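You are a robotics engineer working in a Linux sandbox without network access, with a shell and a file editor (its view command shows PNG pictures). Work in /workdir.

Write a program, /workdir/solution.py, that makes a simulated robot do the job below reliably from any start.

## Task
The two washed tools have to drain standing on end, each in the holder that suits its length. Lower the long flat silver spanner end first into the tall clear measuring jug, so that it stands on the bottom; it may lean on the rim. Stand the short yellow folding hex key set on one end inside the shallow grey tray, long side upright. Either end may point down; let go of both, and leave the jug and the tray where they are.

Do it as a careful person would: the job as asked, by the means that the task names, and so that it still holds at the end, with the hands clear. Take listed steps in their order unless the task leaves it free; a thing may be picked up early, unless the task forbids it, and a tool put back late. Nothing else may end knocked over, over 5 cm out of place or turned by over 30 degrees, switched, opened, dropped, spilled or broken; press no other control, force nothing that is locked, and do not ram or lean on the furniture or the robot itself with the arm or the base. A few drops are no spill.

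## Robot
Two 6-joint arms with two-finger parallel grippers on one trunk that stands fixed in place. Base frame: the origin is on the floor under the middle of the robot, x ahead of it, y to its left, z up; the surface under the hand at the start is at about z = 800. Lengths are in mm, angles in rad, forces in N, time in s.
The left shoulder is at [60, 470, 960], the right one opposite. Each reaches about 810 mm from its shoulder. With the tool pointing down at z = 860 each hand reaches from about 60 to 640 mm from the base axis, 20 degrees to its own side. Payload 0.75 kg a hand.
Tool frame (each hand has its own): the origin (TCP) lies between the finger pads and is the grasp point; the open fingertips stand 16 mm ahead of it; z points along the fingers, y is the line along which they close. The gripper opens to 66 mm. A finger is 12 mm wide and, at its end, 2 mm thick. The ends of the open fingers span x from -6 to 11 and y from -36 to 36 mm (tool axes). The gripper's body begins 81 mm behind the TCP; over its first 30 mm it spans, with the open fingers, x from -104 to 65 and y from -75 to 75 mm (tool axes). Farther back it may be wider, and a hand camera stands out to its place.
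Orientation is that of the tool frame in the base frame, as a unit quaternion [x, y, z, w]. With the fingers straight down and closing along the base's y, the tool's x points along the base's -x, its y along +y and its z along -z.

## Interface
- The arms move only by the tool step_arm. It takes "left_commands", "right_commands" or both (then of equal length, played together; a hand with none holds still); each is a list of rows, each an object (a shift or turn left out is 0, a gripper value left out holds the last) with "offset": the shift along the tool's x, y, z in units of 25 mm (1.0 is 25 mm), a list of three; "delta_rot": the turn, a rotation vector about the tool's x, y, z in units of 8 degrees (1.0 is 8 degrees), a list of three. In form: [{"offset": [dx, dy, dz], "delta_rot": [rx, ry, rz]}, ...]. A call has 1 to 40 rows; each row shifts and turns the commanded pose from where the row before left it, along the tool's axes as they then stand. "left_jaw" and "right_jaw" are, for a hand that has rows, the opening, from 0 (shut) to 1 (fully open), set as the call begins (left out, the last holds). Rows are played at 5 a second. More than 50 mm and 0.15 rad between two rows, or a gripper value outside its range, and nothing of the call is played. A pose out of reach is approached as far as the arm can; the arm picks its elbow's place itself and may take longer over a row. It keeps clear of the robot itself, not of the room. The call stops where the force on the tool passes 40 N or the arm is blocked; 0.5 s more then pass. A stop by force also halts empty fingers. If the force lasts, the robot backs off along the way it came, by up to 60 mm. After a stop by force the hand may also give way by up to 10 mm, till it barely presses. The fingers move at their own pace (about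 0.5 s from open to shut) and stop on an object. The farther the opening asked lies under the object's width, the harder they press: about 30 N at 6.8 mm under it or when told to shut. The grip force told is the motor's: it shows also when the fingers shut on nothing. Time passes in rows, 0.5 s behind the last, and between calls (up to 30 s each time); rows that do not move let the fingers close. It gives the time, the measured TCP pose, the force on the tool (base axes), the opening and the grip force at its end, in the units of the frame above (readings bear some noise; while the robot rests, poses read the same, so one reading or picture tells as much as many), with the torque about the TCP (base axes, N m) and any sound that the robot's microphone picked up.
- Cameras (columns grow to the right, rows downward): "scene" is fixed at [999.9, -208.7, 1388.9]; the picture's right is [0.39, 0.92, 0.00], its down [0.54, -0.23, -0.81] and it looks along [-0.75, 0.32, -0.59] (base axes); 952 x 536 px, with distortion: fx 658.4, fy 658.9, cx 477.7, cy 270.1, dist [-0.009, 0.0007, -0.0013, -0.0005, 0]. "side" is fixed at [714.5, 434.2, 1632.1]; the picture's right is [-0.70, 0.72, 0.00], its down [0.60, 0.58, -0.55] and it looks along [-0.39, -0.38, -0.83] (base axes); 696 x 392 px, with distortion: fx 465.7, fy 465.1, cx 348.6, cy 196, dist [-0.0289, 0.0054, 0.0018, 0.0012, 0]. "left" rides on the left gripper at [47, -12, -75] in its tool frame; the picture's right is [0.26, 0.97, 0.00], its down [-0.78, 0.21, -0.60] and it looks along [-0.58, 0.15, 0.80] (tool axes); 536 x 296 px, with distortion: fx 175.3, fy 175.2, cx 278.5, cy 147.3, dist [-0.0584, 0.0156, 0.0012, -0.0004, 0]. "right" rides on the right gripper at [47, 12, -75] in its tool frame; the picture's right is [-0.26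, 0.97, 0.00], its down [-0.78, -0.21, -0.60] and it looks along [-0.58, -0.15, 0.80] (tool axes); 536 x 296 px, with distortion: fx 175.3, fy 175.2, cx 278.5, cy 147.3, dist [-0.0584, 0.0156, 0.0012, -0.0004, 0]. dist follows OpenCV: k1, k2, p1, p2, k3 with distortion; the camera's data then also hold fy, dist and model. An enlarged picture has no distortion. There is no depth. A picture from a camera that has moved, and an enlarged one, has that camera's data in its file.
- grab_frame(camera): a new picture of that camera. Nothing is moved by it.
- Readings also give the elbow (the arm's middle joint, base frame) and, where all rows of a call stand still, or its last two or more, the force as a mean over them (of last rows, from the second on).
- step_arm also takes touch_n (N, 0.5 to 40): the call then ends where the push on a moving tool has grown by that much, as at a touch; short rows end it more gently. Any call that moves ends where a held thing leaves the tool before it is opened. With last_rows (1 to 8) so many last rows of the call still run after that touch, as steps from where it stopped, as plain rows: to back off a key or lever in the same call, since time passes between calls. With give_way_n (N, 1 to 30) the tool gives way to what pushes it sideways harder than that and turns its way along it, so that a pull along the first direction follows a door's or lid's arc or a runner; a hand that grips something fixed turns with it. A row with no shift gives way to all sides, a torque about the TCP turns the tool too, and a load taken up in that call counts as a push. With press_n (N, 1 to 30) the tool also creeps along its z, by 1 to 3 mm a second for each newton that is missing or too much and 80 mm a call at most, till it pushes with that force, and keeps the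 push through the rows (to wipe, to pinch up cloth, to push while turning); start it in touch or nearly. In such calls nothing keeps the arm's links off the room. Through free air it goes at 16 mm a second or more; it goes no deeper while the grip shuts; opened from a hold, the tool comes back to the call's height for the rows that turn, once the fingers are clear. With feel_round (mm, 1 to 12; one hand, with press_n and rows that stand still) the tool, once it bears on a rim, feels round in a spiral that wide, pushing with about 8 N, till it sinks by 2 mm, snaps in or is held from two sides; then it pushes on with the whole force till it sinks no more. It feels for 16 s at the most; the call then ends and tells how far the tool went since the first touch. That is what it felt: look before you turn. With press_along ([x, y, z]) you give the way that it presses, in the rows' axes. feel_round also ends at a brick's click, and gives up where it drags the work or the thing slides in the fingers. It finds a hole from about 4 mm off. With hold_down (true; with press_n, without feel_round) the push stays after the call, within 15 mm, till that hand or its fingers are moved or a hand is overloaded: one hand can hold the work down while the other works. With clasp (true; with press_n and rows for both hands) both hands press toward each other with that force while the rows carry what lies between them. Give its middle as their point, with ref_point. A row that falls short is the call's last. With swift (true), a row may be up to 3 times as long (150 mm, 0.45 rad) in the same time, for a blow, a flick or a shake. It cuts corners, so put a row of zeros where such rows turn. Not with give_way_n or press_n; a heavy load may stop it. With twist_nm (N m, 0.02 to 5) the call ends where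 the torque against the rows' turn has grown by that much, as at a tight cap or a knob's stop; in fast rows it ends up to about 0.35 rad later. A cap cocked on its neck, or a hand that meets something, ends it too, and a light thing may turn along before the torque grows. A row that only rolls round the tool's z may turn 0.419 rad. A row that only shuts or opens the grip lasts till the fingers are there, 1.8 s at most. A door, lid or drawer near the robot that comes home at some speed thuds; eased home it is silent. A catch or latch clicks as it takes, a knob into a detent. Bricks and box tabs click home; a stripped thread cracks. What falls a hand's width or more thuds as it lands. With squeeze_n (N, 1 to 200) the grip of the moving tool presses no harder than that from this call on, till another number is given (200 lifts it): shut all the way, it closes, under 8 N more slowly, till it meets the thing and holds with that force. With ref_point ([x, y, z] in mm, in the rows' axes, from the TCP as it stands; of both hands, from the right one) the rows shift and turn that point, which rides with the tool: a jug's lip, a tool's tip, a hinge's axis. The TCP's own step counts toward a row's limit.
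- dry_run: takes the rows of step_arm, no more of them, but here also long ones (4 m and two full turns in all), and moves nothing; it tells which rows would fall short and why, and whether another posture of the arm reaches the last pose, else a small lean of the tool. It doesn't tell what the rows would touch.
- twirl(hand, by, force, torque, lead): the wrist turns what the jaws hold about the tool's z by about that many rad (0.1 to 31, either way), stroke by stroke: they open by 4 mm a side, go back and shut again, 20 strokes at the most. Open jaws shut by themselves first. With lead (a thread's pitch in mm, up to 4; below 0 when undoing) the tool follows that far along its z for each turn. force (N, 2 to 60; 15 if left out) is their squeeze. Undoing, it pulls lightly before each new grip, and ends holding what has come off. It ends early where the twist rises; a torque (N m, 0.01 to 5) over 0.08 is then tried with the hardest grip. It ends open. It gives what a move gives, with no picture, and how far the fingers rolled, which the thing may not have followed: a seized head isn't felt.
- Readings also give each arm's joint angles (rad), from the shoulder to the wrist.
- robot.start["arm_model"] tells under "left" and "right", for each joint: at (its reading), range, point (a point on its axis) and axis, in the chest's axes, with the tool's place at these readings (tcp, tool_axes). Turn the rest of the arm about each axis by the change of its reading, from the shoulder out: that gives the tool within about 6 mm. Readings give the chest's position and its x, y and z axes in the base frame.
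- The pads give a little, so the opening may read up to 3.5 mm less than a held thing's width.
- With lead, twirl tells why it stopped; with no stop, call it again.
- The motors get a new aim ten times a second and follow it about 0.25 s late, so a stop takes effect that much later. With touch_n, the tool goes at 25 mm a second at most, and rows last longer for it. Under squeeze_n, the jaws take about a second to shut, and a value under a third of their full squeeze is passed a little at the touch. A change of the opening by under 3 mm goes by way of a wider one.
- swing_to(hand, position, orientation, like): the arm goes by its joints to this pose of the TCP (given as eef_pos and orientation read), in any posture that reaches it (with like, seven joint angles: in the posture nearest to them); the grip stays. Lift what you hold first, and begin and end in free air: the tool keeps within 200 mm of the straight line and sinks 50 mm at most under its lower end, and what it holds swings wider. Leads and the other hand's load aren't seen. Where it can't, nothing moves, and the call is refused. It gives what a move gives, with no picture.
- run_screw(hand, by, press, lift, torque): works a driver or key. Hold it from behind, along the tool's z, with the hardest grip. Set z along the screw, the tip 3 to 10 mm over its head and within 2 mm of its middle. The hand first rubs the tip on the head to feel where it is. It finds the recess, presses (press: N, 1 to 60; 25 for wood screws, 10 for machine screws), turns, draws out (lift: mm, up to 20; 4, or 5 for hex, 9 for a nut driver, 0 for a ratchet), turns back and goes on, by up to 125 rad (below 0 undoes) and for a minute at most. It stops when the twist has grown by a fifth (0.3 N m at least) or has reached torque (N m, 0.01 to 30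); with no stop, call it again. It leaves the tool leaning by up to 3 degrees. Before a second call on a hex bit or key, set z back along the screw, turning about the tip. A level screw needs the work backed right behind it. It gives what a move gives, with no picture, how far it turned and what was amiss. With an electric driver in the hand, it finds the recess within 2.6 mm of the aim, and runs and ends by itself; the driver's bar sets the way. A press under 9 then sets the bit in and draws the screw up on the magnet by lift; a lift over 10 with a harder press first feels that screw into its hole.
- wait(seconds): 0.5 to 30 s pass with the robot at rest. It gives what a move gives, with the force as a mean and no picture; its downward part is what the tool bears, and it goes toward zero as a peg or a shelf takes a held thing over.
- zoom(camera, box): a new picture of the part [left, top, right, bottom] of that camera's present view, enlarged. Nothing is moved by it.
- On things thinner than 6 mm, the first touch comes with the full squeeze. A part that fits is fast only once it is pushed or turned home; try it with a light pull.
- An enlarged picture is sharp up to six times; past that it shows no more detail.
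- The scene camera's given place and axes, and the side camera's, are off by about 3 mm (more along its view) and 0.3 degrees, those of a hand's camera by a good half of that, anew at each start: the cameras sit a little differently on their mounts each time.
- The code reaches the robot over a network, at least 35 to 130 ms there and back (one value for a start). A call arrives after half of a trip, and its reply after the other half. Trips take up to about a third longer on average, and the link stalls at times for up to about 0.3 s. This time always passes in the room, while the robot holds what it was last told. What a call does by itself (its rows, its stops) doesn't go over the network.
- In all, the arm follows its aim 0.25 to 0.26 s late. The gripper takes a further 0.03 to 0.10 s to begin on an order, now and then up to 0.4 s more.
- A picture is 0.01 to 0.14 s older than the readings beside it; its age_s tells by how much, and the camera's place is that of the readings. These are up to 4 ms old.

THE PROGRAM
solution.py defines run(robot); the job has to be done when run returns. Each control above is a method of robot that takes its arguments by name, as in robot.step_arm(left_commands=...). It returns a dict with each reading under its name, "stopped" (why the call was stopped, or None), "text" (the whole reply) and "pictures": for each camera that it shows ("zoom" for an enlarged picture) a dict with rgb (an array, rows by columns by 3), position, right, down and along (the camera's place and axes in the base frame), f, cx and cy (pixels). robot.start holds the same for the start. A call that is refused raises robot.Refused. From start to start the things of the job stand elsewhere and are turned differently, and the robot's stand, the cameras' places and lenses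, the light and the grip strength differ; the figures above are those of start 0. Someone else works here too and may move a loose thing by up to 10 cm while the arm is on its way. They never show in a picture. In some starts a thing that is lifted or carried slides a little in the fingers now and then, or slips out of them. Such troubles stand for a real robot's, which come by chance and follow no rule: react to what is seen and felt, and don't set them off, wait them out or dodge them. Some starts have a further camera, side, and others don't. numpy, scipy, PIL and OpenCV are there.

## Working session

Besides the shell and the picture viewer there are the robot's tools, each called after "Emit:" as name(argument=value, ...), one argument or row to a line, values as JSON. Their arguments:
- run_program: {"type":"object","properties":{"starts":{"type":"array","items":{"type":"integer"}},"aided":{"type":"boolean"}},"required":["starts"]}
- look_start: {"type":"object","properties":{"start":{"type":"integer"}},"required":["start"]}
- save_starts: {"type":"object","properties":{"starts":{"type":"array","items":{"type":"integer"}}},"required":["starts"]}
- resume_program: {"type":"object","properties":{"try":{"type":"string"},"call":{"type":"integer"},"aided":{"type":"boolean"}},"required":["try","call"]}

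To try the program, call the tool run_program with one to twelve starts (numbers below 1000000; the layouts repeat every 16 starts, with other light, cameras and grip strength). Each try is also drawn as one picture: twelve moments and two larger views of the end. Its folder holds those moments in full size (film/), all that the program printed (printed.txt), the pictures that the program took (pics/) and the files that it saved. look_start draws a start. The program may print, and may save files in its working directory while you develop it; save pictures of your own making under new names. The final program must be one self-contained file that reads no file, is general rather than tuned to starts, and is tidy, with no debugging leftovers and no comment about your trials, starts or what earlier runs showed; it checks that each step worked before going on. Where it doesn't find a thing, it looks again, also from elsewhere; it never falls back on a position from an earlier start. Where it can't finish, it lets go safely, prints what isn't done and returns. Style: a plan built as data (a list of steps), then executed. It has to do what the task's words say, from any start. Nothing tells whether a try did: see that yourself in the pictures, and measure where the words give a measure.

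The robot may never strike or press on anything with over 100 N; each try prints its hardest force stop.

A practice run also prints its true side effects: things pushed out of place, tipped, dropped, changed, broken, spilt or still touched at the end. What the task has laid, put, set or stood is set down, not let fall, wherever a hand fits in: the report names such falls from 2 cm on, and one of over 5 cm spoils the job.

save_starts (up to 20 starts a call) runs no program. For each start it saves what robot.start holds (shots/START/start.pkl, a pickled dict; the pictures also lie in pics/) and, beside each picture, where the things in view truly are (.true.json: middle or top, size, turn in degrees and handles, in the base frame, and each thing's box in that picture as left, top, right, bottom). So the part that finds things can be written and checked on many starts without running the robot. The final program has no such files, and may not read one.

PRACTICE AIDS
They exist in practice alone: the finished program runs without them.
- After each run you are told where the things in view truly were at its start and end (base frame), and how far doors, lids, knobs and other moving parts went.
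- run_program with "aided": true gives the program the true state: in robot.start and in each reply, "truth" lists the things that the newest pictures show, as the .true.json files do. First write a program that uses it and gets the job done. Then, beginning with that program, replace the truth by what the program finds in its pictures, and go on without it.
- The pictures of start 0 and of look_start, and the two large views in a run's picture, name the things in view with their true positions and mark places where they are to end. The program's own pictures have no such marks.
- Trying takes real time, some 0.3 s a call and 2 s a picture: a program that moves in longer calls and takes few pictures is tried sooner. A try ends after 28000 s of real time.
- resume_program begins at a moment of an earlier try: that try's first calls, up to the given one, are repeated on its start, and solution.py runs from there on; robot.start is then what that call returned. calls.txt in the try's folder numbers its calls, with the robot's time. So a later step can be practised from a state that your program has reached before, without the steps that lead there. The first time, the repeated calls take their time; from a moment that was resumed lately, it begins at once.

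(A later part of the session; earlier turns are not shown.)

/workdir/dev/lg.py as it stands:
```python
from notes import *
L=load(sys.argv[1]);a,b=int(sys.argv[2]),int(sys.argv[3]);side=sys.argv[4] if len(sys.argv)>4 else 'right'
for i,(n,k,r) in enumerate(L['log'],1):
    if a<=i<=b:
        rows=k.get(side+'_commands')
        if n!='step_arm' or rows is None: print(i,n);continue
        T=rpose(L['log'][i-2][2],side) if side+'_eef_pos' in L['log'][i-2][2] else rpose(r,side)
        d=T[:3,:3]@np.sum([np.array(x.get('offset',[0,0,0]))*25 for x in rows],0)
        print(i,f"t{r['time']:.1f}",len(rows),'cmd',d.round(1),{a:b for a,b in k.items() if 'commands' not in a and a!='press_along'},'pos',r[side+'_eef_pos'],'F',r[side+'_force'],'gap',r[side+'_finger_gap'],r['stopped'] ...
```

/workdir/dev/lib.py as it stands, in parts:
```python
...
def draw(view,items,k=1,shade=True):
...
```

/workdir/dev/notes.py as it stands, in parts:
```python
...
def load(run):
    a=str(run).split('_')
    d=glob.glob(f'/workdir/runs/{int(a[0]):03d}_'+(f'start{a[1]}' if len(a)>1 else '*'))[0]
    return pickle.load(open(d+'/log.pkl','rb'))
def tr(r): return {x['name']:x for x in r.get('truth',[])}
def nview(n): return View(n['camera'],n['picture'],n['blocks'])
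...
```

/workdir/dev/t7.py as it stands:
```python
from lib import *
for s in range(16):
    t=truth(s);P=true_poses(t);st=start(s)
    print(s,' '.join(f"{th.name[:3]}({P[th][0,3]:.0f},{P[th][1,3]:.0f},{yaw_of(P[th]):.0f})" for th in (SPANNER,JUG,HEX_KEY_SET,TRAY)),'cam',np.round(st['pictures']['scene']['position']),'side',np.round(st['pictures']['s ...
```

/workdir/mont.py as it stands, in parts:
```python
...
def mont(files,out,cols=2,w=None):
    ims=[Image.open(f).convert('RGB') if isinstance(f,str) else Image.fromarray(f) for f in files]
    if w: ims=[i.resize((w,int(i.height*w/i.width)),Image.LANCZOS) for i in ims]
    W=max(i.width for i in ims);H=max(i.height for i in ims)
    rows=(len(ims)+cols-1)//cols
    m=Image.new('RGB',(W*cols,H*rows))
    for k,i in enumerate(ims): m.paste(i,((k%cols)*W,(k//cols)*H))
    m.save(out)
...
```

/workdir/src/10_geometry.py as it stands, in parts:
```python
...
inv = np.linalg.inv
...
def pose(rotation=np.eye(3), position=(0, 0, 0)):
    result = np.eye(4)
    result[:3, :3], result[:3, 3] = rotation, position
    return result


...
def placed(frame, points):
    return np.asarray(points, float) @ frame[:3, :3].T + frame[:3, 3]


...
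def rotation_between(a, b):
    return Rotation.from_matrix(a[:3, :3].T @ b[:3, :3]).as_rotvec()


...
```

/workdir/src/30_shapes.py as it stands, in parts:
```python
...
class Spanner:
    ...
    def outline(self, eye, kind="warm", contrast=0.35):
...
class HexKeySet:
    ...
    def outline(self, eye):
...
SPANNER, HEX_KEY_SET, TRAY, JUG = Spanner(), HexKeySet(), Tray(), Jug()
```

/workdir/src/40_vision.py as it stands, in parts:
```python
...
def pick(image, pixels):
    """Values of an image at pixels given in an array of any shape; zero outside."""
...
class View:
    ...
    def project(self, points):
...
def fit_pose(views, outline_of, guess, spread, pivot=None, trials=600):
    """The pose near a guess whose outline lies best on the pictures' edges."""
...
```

View /workdir/start0/pics/000_scene.png

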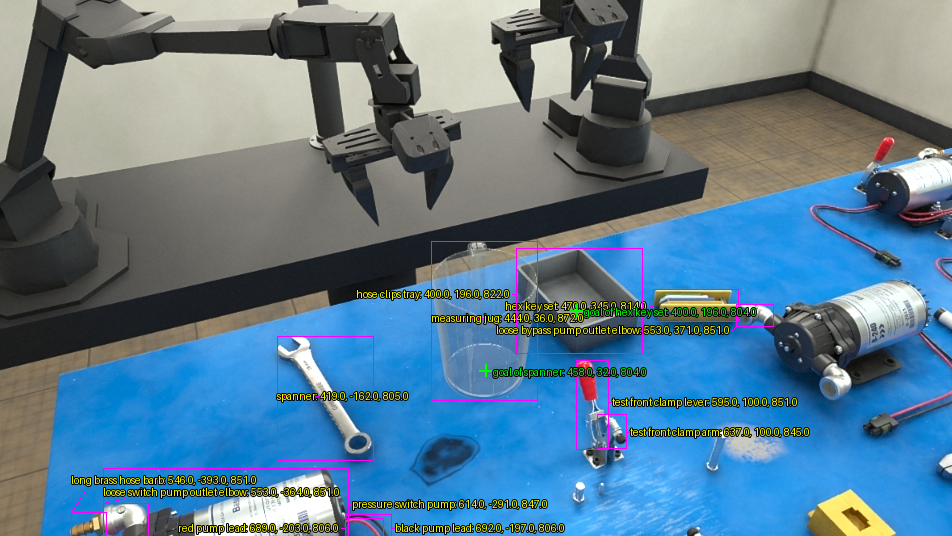

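```bash
cd /workdir; ls runs; ls runs/012_start1 runs/012_start1/film; python3 dev/t7.py; python3 dev/notes.py 12_1; python3 dev/notes.py 12_6
```

```text
002_start0
003_start0
004_start0
005_start0
006_start0
007_start0
008_start5
009_start2
010_start2
011_start0
012_start1
012_start13
012_start4
012_start6
runs/012_start1:
calls.txt
film
film.png
log.pkl
pics
printed.txt
solution.py

runs/012_start1/film:
00_0s.png
01_8s.png
02_14s.png
03_29s.png
04_40s.png
05_51s.png
06_58s.png
07_68s.png
08_84s.png
09_98s.png
10_104s.png
11_116s.png
0 spa(419,-162,-169) jug(458,32,162) hex(470,345,66) tra(400,196,3) cam [1000. -209. 1389.] side [ 714.  434. 1632.]
1 spa(416,-227,-2) jug(396,-20,-177) hex(356,390,-62) tra(315,220,-98) cam [ 962.  348. 1487.] side [ 803. -429. 1487.]
2 spa(362,-323,-140) jug(362,-59,-19) hex(303,308,84) tra(307,165,-12) cam [ 895.  322. 1527.] side [1038. -655. 1740.]
3 spa(349,-171,3) jug(396,-32,-178) hex(494,260,0) tra(492,136,-3) cam [ 853.  125. 1565.] side [1164. -553. 2129.]
4 spa(374,-237,-21) jug(547,-64,152) hex(358,322,51) tra(475,143,175) cam [ 928. -403. 1401.] side [ 540.  742. 1916.]
5 spa(338,-180,107) jug(490,160,61) hex(398,349,-95) tra(331,197,-91) cam [ 614.  442. 1652.] side [ 975. -122. 1459.]
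6 spa(494,-114,2) jug(415,43,156) hex(288,297,78) tra(553,249,-56) cam [ 904. -196. 1513.] side [1536.    0. 2003.]
7 spa(326,-226,35) jug(478,-19,156) hex(433,368,165) tra(525,170,161) cam [ 999.   72. 1538.] side [ 621. -546. 1538.]
8 spa(403,-245,125) jug(456,-7,-11) hex(377,261,-164) tra(380,150,0) cam [ 668.  402. 1606.] side [1097.   48. 1870.]
9 spa(376,-183,60) jug(316,9,2) hex(287,370,73) tra(494,228,177) cam [ 946. -242. 1957.] side [ 266. -641. 1957.]
10 spa(392,-195,-10) jug(561,-51,77) hex(464,355,6) tra(589,161,-144) cam [ 407. -534. 1579.] side [1020.   65. 1579.]
11 spa(513,-274,74) jug(451,-27,4) hex(543,246,44) tra(374,147,-22) cam [ 946.  -45. 1623.] side [ 583.  497. 1623.]
12 spa(440,-234,-5) jug(419,-55,-16) hex(418,375,113) tra(485,139,56) cam [ 903.  158. 1655.] side [ 859.  736. 1878.]
13 spa(354,-133,-110) jug(510,-13,4) hex(480,209,-168) tra(334,123,-91) cam [ 758. -379. 1464.] side [1178.   63. 1689.]
14 spa(318,-200,-126) jug(519,-45,13) hex(492,299,179) tra(381,144,-174) cam [1000.  113. 1432.] side [1109. -576. 1626.]
15 spa(300,-171,90) jug(484,7,169) hex(280,283,-107) tra(441,159,177) cam [-134.  292. 1602.] side [ 872.  440. 1866.]
 0 c  5 spa:survey             scene span 0.90 1.00 d[0. 0. 0.] r[ 0.  0. -0.]
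 1 c  6 spa:survey             scene jug 0.71 1.00 d[-1.  0.  0.] r[0. 0. 3.]
 2 c  7 spa:survey             scene hex  0.99 1.00 d[0. 0. 0.] r[0. 0. 0.]
 3 c  8 spa:survey             scene tray 0.75 1.00 d[1. 0. 0.] r[ 0.  0. -0.]
 4 c 10 spa:reach_for_tool     right span 0.86 1.00 d[6. 5. 6.] r[-1. -0. -0.]
 5 c 13 spa:straddle_tool      right span 0.83 0.81 d[ 0. -0. -3.] r[-0.  0.  0.]
 6 c 17 spa:straddle_tool      right span 0.82 0.86 d[ 2.  1. -2.] r[-0. -0.  0.]
 7 c 20 spa:lift_tool          right span 0.62 0.57 d[-0. -2.  1.] r[-0. -1.  0.]
 8 c 23 spa:carry_to_holder    right span 0.11 0.49 d[1. 1. 2.] r[-1.  0. -0.]
 9 c 23 spa:carry_to_holder    right jug 0.74 1.00 d[  5. -10.  -3.] r[-2. -0.  1.]
10 c 24 spa:carry_to_holder    right jug 0.74 1.00 d[  3. -13.  -2.] r[-3.  1. -0.]
11 c 27 spa:lower_into_holder  right span 0.17 0.58 d[-0.  1.  0.] r[ 0. -0.  0.]
12 c 28 spa:lower_into_holder  scene span 0.24 0.80 d[ 3. -3. -1.] r[1. 0. 0.]
13 c 28 spa:lower_into_holder  right jug 0.53 0.19 d[-0.  7. -1.] r[ 1.  0. -0.]
14 c 30 spa:lower_into_holder  right span 0.20 0.55 d[ 0.  2. -1.] r[ 2. -1. -0.]
15 c 30 spa:lower_into_holder  right jug 0.75 0.31 d[-6. 14. -3.] r[ 1.  0. -1.]
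16 c 32 spa:lower_into_holder  right span 0.18 0.55 d[ 0.  2. -0.] r[ 2. -1.  0.]
17 c 32 spa:lower_into_holder  right jug 0.80 0.37 d[-6. 15. -3.] r[ 1.  0. -0.]
18 c 35 spa:lower_into_holder  right span 0.25 0.54 d[ 1.  2. -0.] r[ 1. -1.  0.]
19 c 38 spa:check_standing     right span 0.54 0.76 d[-2.  7. -4.] r[-1.  3. -3.]
20 c 41 spa:check_standing     scene span 0.21 1.00 d[-9. 27. -5.] r[ 8.  0. -1.]
21 c 44 hex:survey             scene hex  0.99 1.00 d[0. 0. 0.] r[0. 0. 0.]
22 c 45 hex:survey             scene tray 0.75 1.00 d[1. 0. 0.] r[ 0.  0. -0.]
23 c 47 hex:reach_for_tool     left  hex  0.85 1.00 d[-5.  8.  3.] r[-1.  1. -1.]
24 c 50 hex:straddle_tool      left  hex  0.83 1.00 d[ 2. -1.  1.] r[ 0. -0.  0.]
25 c 52 hex:straddle_tool      left  hex  0.93 1.00 d[ 1. -2. -4.] r[1. 0. 0.]
26 c 55 hex:lift_tool          left  hex  0.92 0.74 d[4. 1. 0.] r[ 1. -1. -2.]
27 c 58 hex:carry_to_holder    left  hex  0.62 0.73 d[0. 0. 1.] r[ 0. -0. -1.]
28 c 58 hex:carry_to_holder    left  tray 0.89 0.73 d[ 8.  4. -2.] r[ 1. -1. -0.]
29 c 59 hex:carry_to_holder    left  tray 0.79 0.76 d[ 8.  2. -3.] r[ 1. -1.  0.]
30 c 62 hex:lower_into_holder  left  hex  0.72 0.74 d[-0.  0.  0.] r[0. 0. 0.]
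31 c 63 hex:lower_into_holder  scene hex  0.92 0.79 d[ 1. -4. -3.] r[ 1.  1. -0.]
32 c 63 hex:lower_into_holder  left  tray 0.91 0.40 d[2. 1. 3.] r[-0. -0. -0.]
33 c 65 hex:lower_into_holder  left  hex  0.78 0.72 d[ 0. -0. -0.] r[-0.  0. -0.]
34 c 65 hex:lower_into_holder  left  tray 1.00 0.28 d[-1.  1.  3.] r[-0. -0. -0.]
35 c 67 hex:lower_into_holder  left  hex  0.71 0.73 d[0. 0. 0.] r[ 0. -0. -0.]
36 c 67 hex:lower_into_holder  left  tray 0.99 0.33 d[-2.  1.  2.] r[ 0. -0. -0.]
37 c 70 hex:lower_into_holder  left  hex  0.68 0.73 d[-0.  0. -0.] r[ 1. -0. -0.]
38 c 73 hex:check_standing     left  hex  0.76 1.00 d[1. 3. 1.] r[ 0. -0. -0.]
39 c 76 hex:check_standing     scene hex  0.84 1.00 d[ 6. -2.  2.] r[-1.  3.  1.]
 0 c  5 spa:survey             scene span 0.87 1.00 d[1. 0. 0.] r[ 0.  0. -0.]
 1 c  6 spa:survey             scene jug 0.79 1.00 d[-1.  1.  0.] r[ 0.  0. -5.]
 2 c  7 spa:survey             scene hex  0.80 1.00 d[1. 1. 0.] r[0. 0. 1.]
 3 c  8 spa:survey             scene tray 0.96 1.00 d[ 1. -0.  0.] r[ 0.  0. -0.]
 4 c 10 spa:reach_for_tool     right span 0.95 1.00 d[-2. 16.  8.] r[-0. -1.  2.]
 5 c 13 spa:straddle_tool      right span 0.89 0.81 d[-1. -2. -2.] r[-0. -0. -0.]
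 6 c 17 spa:straddle_tool      right span 0.87 0.81 d[-1.  0. -2.] r[ 0. -0.  0.]
```

View /workdir/runs/012_start1/film.png

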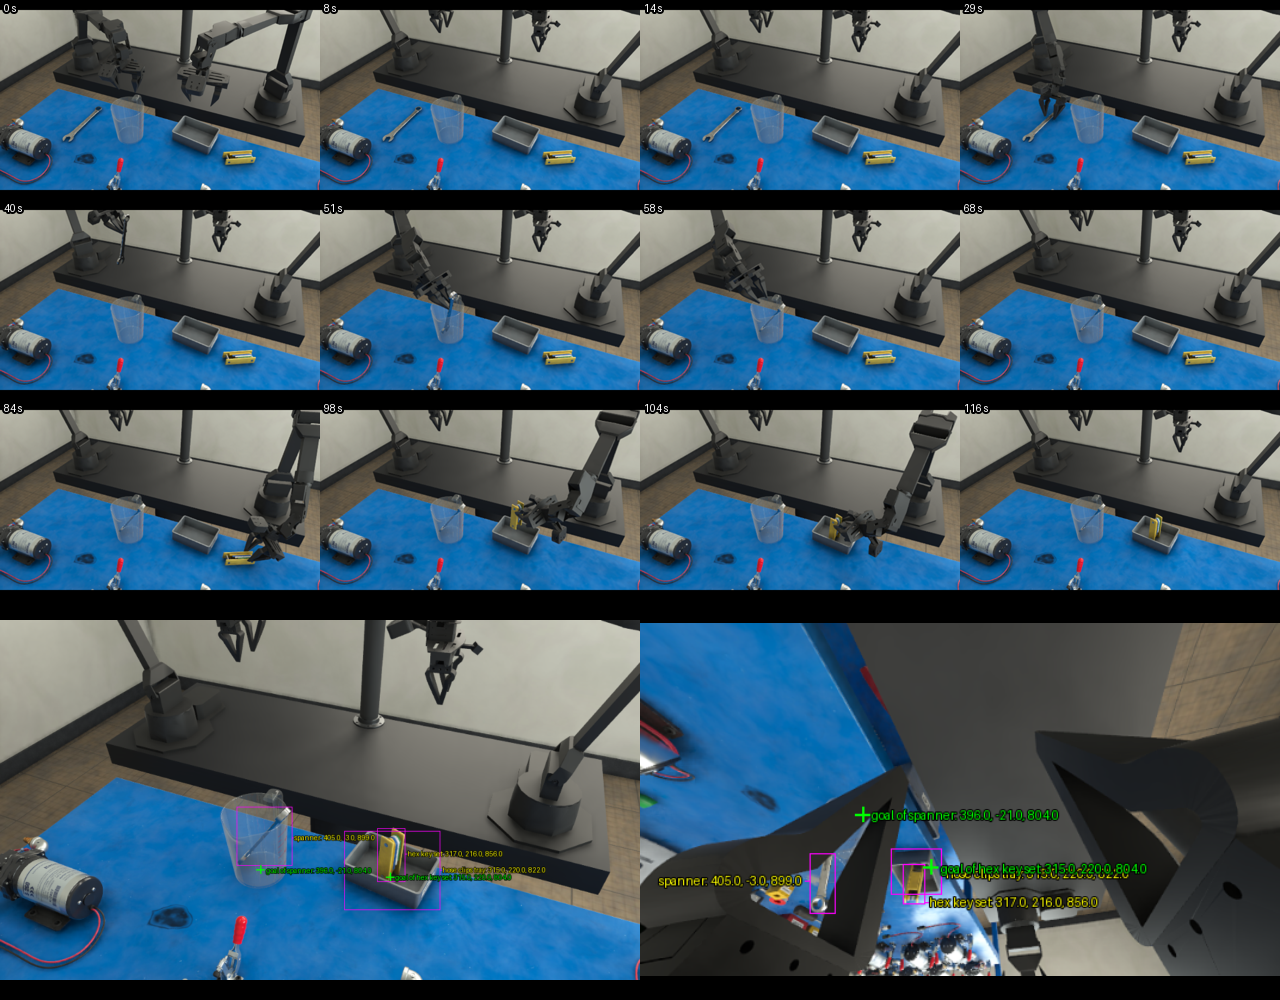

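```bash
cd /workdir; python3 dev/notes.py 12_1 7,8,9,11,13,15,17,19,20,26,34,38 480; python3 dev/lg.py 12_6 14 22
```

```text
14 t25.5 3 cmd [  1.9   1.  -15.8] {} pos [452.4, -100.8, 828.1] F [-2.5, -3.9, 5.4] gap 45.9 
15 t27.1 5 cmd [0. 0. 0.] {'press_n': 4.0} pos [453.9, -98.9, 821.6] F [-2.7, 0.5, 12.7] gap 45.5 
16 t28.6 5 cmd [0. 0. 0.] {'press_n': 4.0} pos [453.8, -98.9, 821.6] F [-4.4, -4.8, 8.9] gap 45.5 
17 grab_frame
18 t29.8 1 cmd [0. 0. 0.] {'right_jaw': 0.0} pos [453.3, -97.3, 821.2] F [-3.1, -2.2, 5.7] gap 17.8 
19 t31.8 7 cmd [ 0. -0. 60.] {} pos [448.0, -103.4, 852.4] F [-0.5, -1.1, -9.1] gap 0.0 
```

View /workdir/pics/a.png

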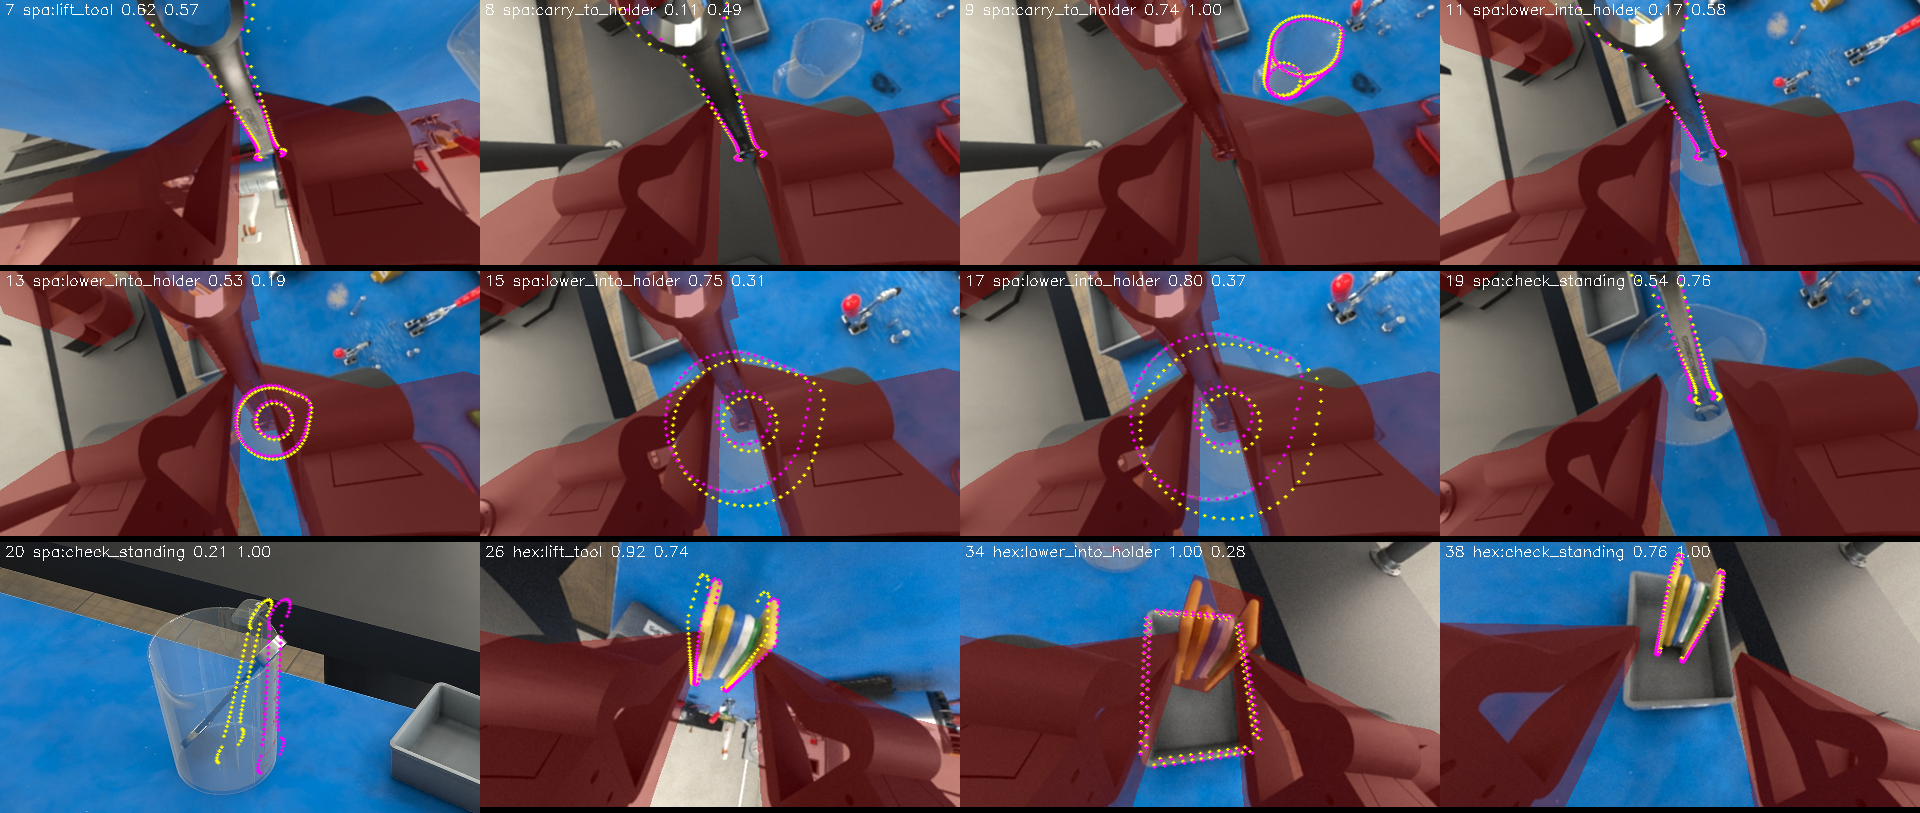

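```bash
cd /workdir; cat > dev/t9.py <<'EOF'
from notes import *
ims=[]
for run in ('12_1','12_4','12_13'):
    L=load(run)
    for i,n in enumerate(L['notes']):
        if n['thing']=='spanner' and n['camera'] in('left','right') and n['tag'].split(':')[1] in('lift_tool','carry_to_holder','lower_into_holder'):
            v=nview(n);a,k=n['args'];o=[]
            for kind,c in (('warm',.35),('any',.15),('any',.25)):
                fn=lambda e:SPANNER.outline(e,kind,c)
                f=fit_pose([v],fn,n['guess'],*a,trials=2000)
                d=inv(n['guess'])@f.pose
                o.append(f"{f.support:.2f} d{d[:3,3].round(0)} r{np.degrees(rotation_between(np.eye(4),d)).round(0)}")
            print(run,i,n['tag'][4:9],' | '.join(o))
            if n['tag'][4:9]!='lift_' and len(ims)<12: ims.append(draw(v,[(fn,f.pose,(255,0,255))],.9,False))
mont(ims,'/workdir/pics/a.png',4)
EOF
python3 dev/t9.py
```

```text
12_1 7 lift_ 0.62 d[-0. -2.  1.] r[-0. -1.  0.] | 0.87 d[-2. -2. -1.] r[-0.  1. -1.] | 0.91 d[ 0. -2. -0.] r[-0. -1.  0.]
12_1 8 carry 0.11 d[-2.  1. -1.] r[ 0. -1. -0.] | 0.98 d[ 1.  0. -2.] r[ 0. -0.  1.] | 0.95 d[ 1.  0. -1.] r[ 0. -0.  1.]
12_1 11 lower 0.17 d[-1. -0. -0.] r[-0.  0.  0.] | 0.89 d[ 1. -1. -3.] r[ 0.  1. -0.] | 0.88 d[ 1. -0. -1.] r[0. 0. 0.]
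12_1 14 lower 0.20 d[-0. -0. -3.] r[0. 2. 0.] | 0.95 d[ 1.  0. -1.] r[0. 0. 0.] | 0.87 d[ 1. -0. -2.] r[0. 1. 0.]
12_1 16 lower 0.18 d[-0. -0. -2.] r[0. 2. 1.] | 0.92 d[ 1. -1. -2.] r[-0.  0.  0.] | 0.89 d[ 1. -0. -2.] r[-0.  0.  0.]
12_1 18 lower 0.25 d[-0.  1. -2.] r[0. 1. 1.] | 0.94 d[ 1. -1. -1.] r[-0. -0.  0.] | 0.90 d[ 1. -1. -1.] r[-0. -0.  0.]
12_4 7 lift_ 0.78 d[ 2.  5. -1.] r[ 0. -0. -1.] | 0.83 d[ 1.  4. -4.] r[ 0. -1. -0.] | 0.85 d[ 1.  5. -1.] r[ 0. -4. -1.]
12_4 8 carry 0.68 d[-2.  0. -1.] r[-0.  0.  0.] | 0.91 d[-1.  0. -1.] r[-0.  0.  0.] | 0.88 d[-1.  0. -1.] r[-0.  0.  0.]
12_4 11 lower 0.23 d[ 0.  1. -1.] r[0. 1. 0.] | 0.93 d[1. 1. 1.] r[0. 0. 0.] | 0.89 d[1. 1. 1.] r[0. 0. 1.]
12_4 14 lower 0.18 d[ 1.  0. -0.] r[0. 0. 0.] | 0.95 d[1. 1. 1.] r[ 0. -0.  0.] | 0.90 d[1. 1. 1.] r[ 0. -0.  0.]
12_4 16 lower 0.19 d[ 0.  1. -2.] r[0. 1. 1.] | 0.94 d[0. 1. 1.] r[ 0. -0.  0.] | 0.89 d[1. 1. 1.] r[ 0. -0.  0.]
12_4 18 lower 0.37 d[-0.  3.  0.] r[ 0. -1.  2.] | 0.97 d[1. 1. 2.] r[ 0. -2.  0.] | 0.92 d[1. 0. 2.] r[ 0. -2.  0.]
12_13 7 lift_ 0.55 d[ 1.  1. -1.] r[-0.  1.  0.] | 0.97 d[ 0.  1. -0.] r[0. 3. 1.] | 0.91 d[ 0.  1. -1.] r[0. 3. 1.]
12_13 8 carry 0.45 d[ 4.  1. -3.] r[0. 0. 1.] | 0.85 d[ 3.  3. -7.] r[-0. -4. -0.] | 0.74 d[ 7.  2. -7.] r[ 0. -3. -1.]
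12_13 11 lower 0.17 d[ 2. -1. -2.] r[-0. -0.  1.] | 0.90 d[  5.   0. -13.] r[ -0. -11.  -0.] | 0.84 d[  8.   0. -14.] r[ -0. -10.  -0.]
12_13 14 lower 0.11 d[ 0. -1. -1.] r[-0. -1.  0.] | 0.86 d[  9.   0. -12.] r[  0. -10.  -0.] | 0.80 d[  9.   0. -14.] r[ -0. -10.  -1.]
12_13 16 lower 0.25 d[ 6. -1. -9.] r[-0. -8.  1.] | 0.88 d[  5.   1. -13.] r[  0. -11.  -0.] | 0.83 d[  5.   1. -13.] r[  0. -11.  -0.]
12_13 18 lower 0.17 d[ 3. -1. -2.] r[-0. -2.  0.] | 0.87 d[  5.   1. -12.] r[-0. -9. -0.] | 0.83 d[  5.   1. -12.] r[-0. -9. -0.]
```

View /workdir/pics/a.png

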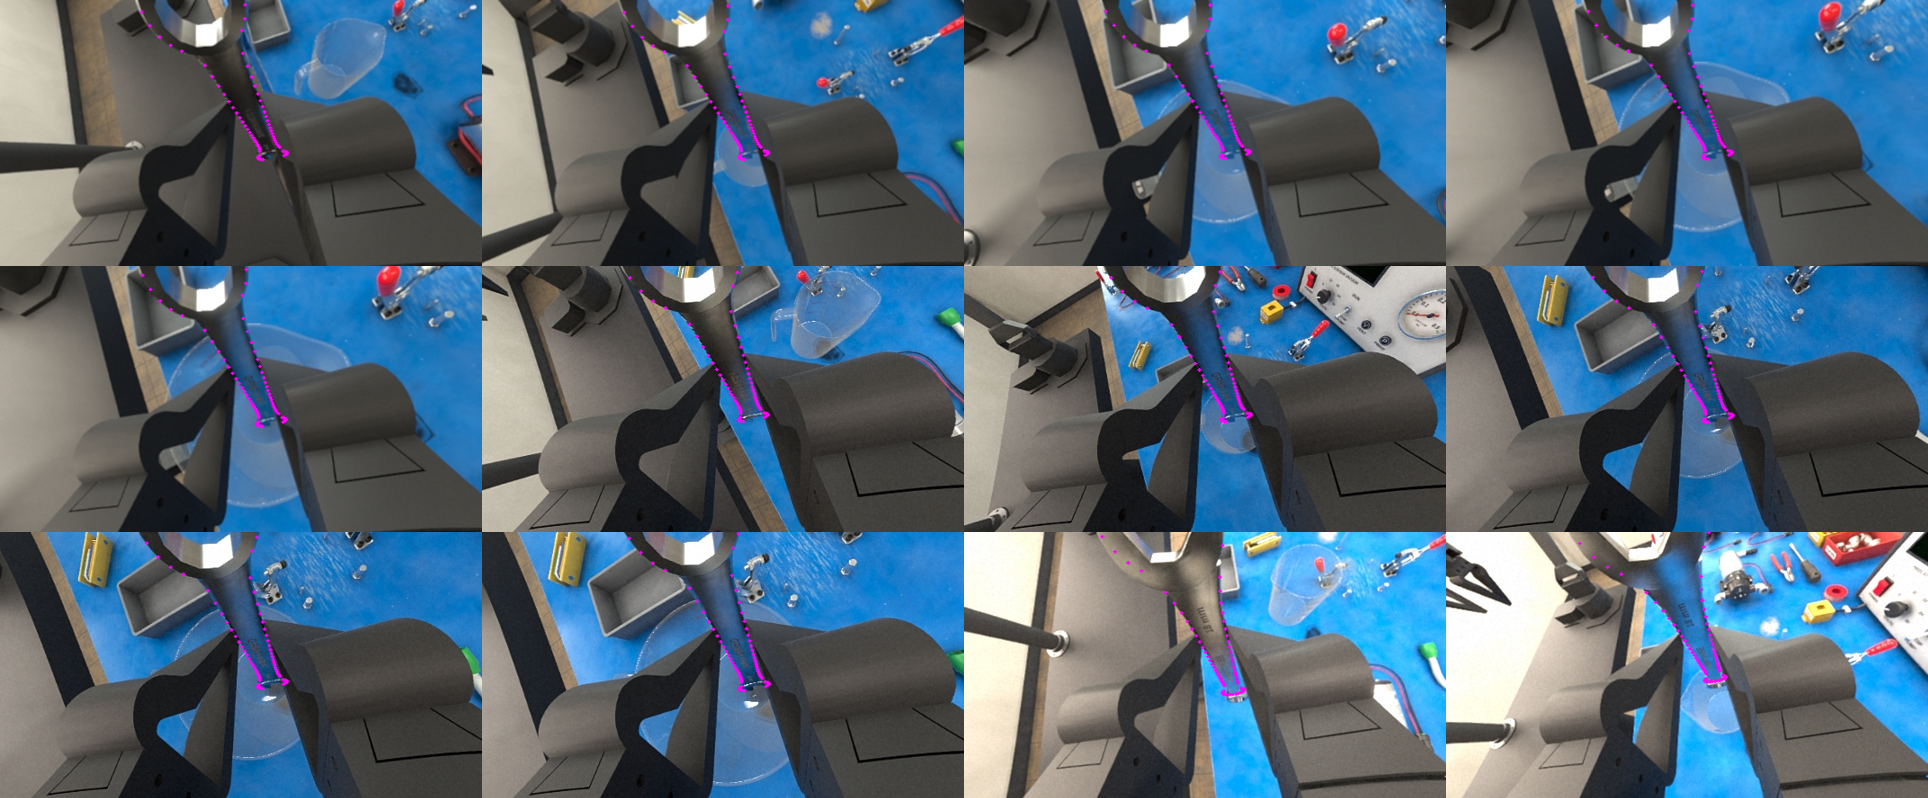

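```bash
cd /workdir; cat > dev/t10.py <<'EOF'
from notes import *
for run in ('12_1','12_13'):
    L=load(run)
    for i,n in enumerate(L['notes']):
        if n['thing']=='spanner' and n['camera'] in('left','right') and n['tag'].split(':')[1] in('lift_tool','carry_to_holder','lower_into_holder','check_standing'):
            v=nview(n);a,k=n['args']
            f=fit_pose([v],lambda e:SPANNER.outline(e,'any',.25),n['guess'],*a,trials=2000)
            t=tr(L['log'][n['call']-1][2]).get('spanner',{})
            el=lambda T:round(float(np.degrees(np.arcsin(abs(T[2,0])))),1)
            print(run,i,n['tag'][4:9],'guess',n['guess'][:3,3].round(0),el(n['guess']),'fit',f.pose[:3,3].round(0),el(f.pose),{k:v for k,v in t.items() if k not in('name','box','size')})
EOF
python3 dev/t10.py
```

```text
12_1 7 lift_ guess [ 416. -228.  845.] 0.6 fit [ 416. -230.  845.] 0.3 {'centre': [412.0, -230.0, 845.0], 'yaw': -2.0, 'tilt': 2, 'foot_top_z': [836.0, 853.0], 'handles': [[413.0, -231.0, 845.0]]}
12_1 8 carry guess [ 200. -127. 1097.] 74.6 fit [ 200. -127. 1096.] 74.6 {'centre': [199.0, -128.0, 1101.0], 'yaw': -99.0, 'tilt': 77, 'foot_top_z': [990.0, 1212.0], 'handles': [[198.0, -128.0, 1100.0]]}
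12_1 11 lower guess [ 405.    3. 1075.] 71.1 fit [ 406.    4. 1073.] 71.4 {'centre': [407.0, 1.0, 1080.0], 'yaw': -103.0, 'tilt': 74, 'foot_top_z': [970.0, 1190.0], 'handles': [[406.0, 1.0, 1079.0]]}
12_1 14 lower guess [405.  -2. 938.] 70.8 fit [405.  -1. 936.] 71.4 {'centre': [410.0, -5.0, 943.0], 'yaw': -101.0, 'tilt': 73, 'foot_top_z': [833.0, 1052.0], 'handles': [[409.0, -5.0, 942.0]]}
12_1 16 lower guess [402.  -6. 917.] 71.1 fit [402.  -5. 915.] 71.4 {'centre': [407.0, -10.0, 921.0], 'yaw': -101.0, 'tilt': 74, 'foot_top_z': [811.0, 1031.0], 'handles': [[406.0, -10.0, 920.0]]}
12_1 18 lower guess [401.  -4. 908.] 72.2 fit [401.  -3. 907.] 71.8 {'centre': [407.0, -9.0, 913.0], 'yaw': -101.0, 'tilt': 74, 'foot_top_z': [803.0, 1023.0], 'handles': [[406.0, -9.0, 912.0]]}
12_1 19 check guess [401.  -4. 908.] 72.2 fit [399. -10. 907.] 60.2 {'centre': [405.0, -3.0, 899.0], 'yaw': -104.0, 'tilt': 56, 'foot_top_z': [801.0, 996.0], 'handles': [[404.0, -3.0, 898.0]]}
12_13 7 lift_ guess [ 412. -158.  845.] 2.0 fit [ 412. -158.  844.] 1.0 {'centre': [407.0, -157.0, 844.0], 'yaw': -108.0, 'tilt': 1, 'foot_top_z': [838.0, 850.0], 'handles': [[406.0, -157.0, 844.0]]}
12_13 8 carry guess [ 339. -195. 1096.] 74.3 fit [ 337. -186. 1100.] 77.6 {'centre': [336.0, -195.0, 1092.0], 'yaw': 102.0, 'tilt': 72, 'foot_top_z': [982.0, 1202.0], 'handles': [[337.0, -195.0, 1093.0]]}
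12_13 11 lower guess [ 516.  -26. 1096.] 87.3 fit [ 516.  -13. 1105.] 79.3 {'centre': [511.0, -16.0, 1093.0], 'yaw': -93.0, 'tilt': 95, 'foot_top_z': [981.0, 1206.0], 'handles': [[512.0, -16.0, 1094.0]]}
12_13 14 lower guess [512.  11. 952.] 75.0 fit [512.  27. 958.] 83.9 {'centre': [508.0, 21.0, 949.0], 'yaw': 93.0, 'tilt': 80, 'foot_top_z': [837.0, 1061.0], 'handles': [[509.0, 21.0, 950.0]]}
12_13 16 lower guess [514.  10. 930.] 74.6 fit [513.  24. 931.] 84.7 {'centre': [509.0, 20.0, 926.0], 'yaw': 93.0, 'tilt': 79, 'foot_top_z': [814.0, 1038.0], 'handles': [[510.0, 20.0, 927.0]]}
12_13 18 lower guess [513.  13. 918.] 75.8 fit [513.  26. 920.] 84.4 {'centre': [508.0, 23.0, 915.0], 'yaw': 96.0, 'tilt': 78, 'foot_top_z': [804.0, 1027.0], 'handles': [[509.0, 23.0, 916.0]]}
12_13 19 check guess [513.  13. 918.] 75.8 fit [516.  16. 913.] 79.5 {'centre': [510.0, 6.0, 900.0], 'yaw': 95.0, 'tilt': 55, 'foot_top_z': [803.0, 997.0], 'handles': [[511.0, 7.0, 901.0]]}
```

```bash
cd /workdir; cat > dev/t11.py <<'EOF'
from notes import *
ims=[]
for run in ('12_1','12_4','12_13','12_6'):
    L=load(run)
    for i,n in enumerate(L['notes']):
        if n['thing']=='spanner' and (n['tag'].endswith('reach_for_tool') or (n['tag'].endswith('survey') and i==0)):
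            v=nview(n);k=4
            P=np.stack(np.meshgrid(np.arange(-120,120,1/k),np.arange(-28,28,1/k),[3.]),-1)[:,:,0]
            im=pick(v.picture['rgb'],v.project(placed(n['fitted'],P.reshape(-1,3)).reshape(P.shape))).copy()
            for p in SPANNER.outline(np.array([0,0,300]))[0].points: cv2.circle(im,(int((p[0]+120)*k),int((p[1]+28)*k)),2,(255,0,255),-1)
            ims.append(im)
mont(ims,'/workdir/pics/a.png',2)
EOF
python3 dev/t11.py
```

```text
(no output)
```

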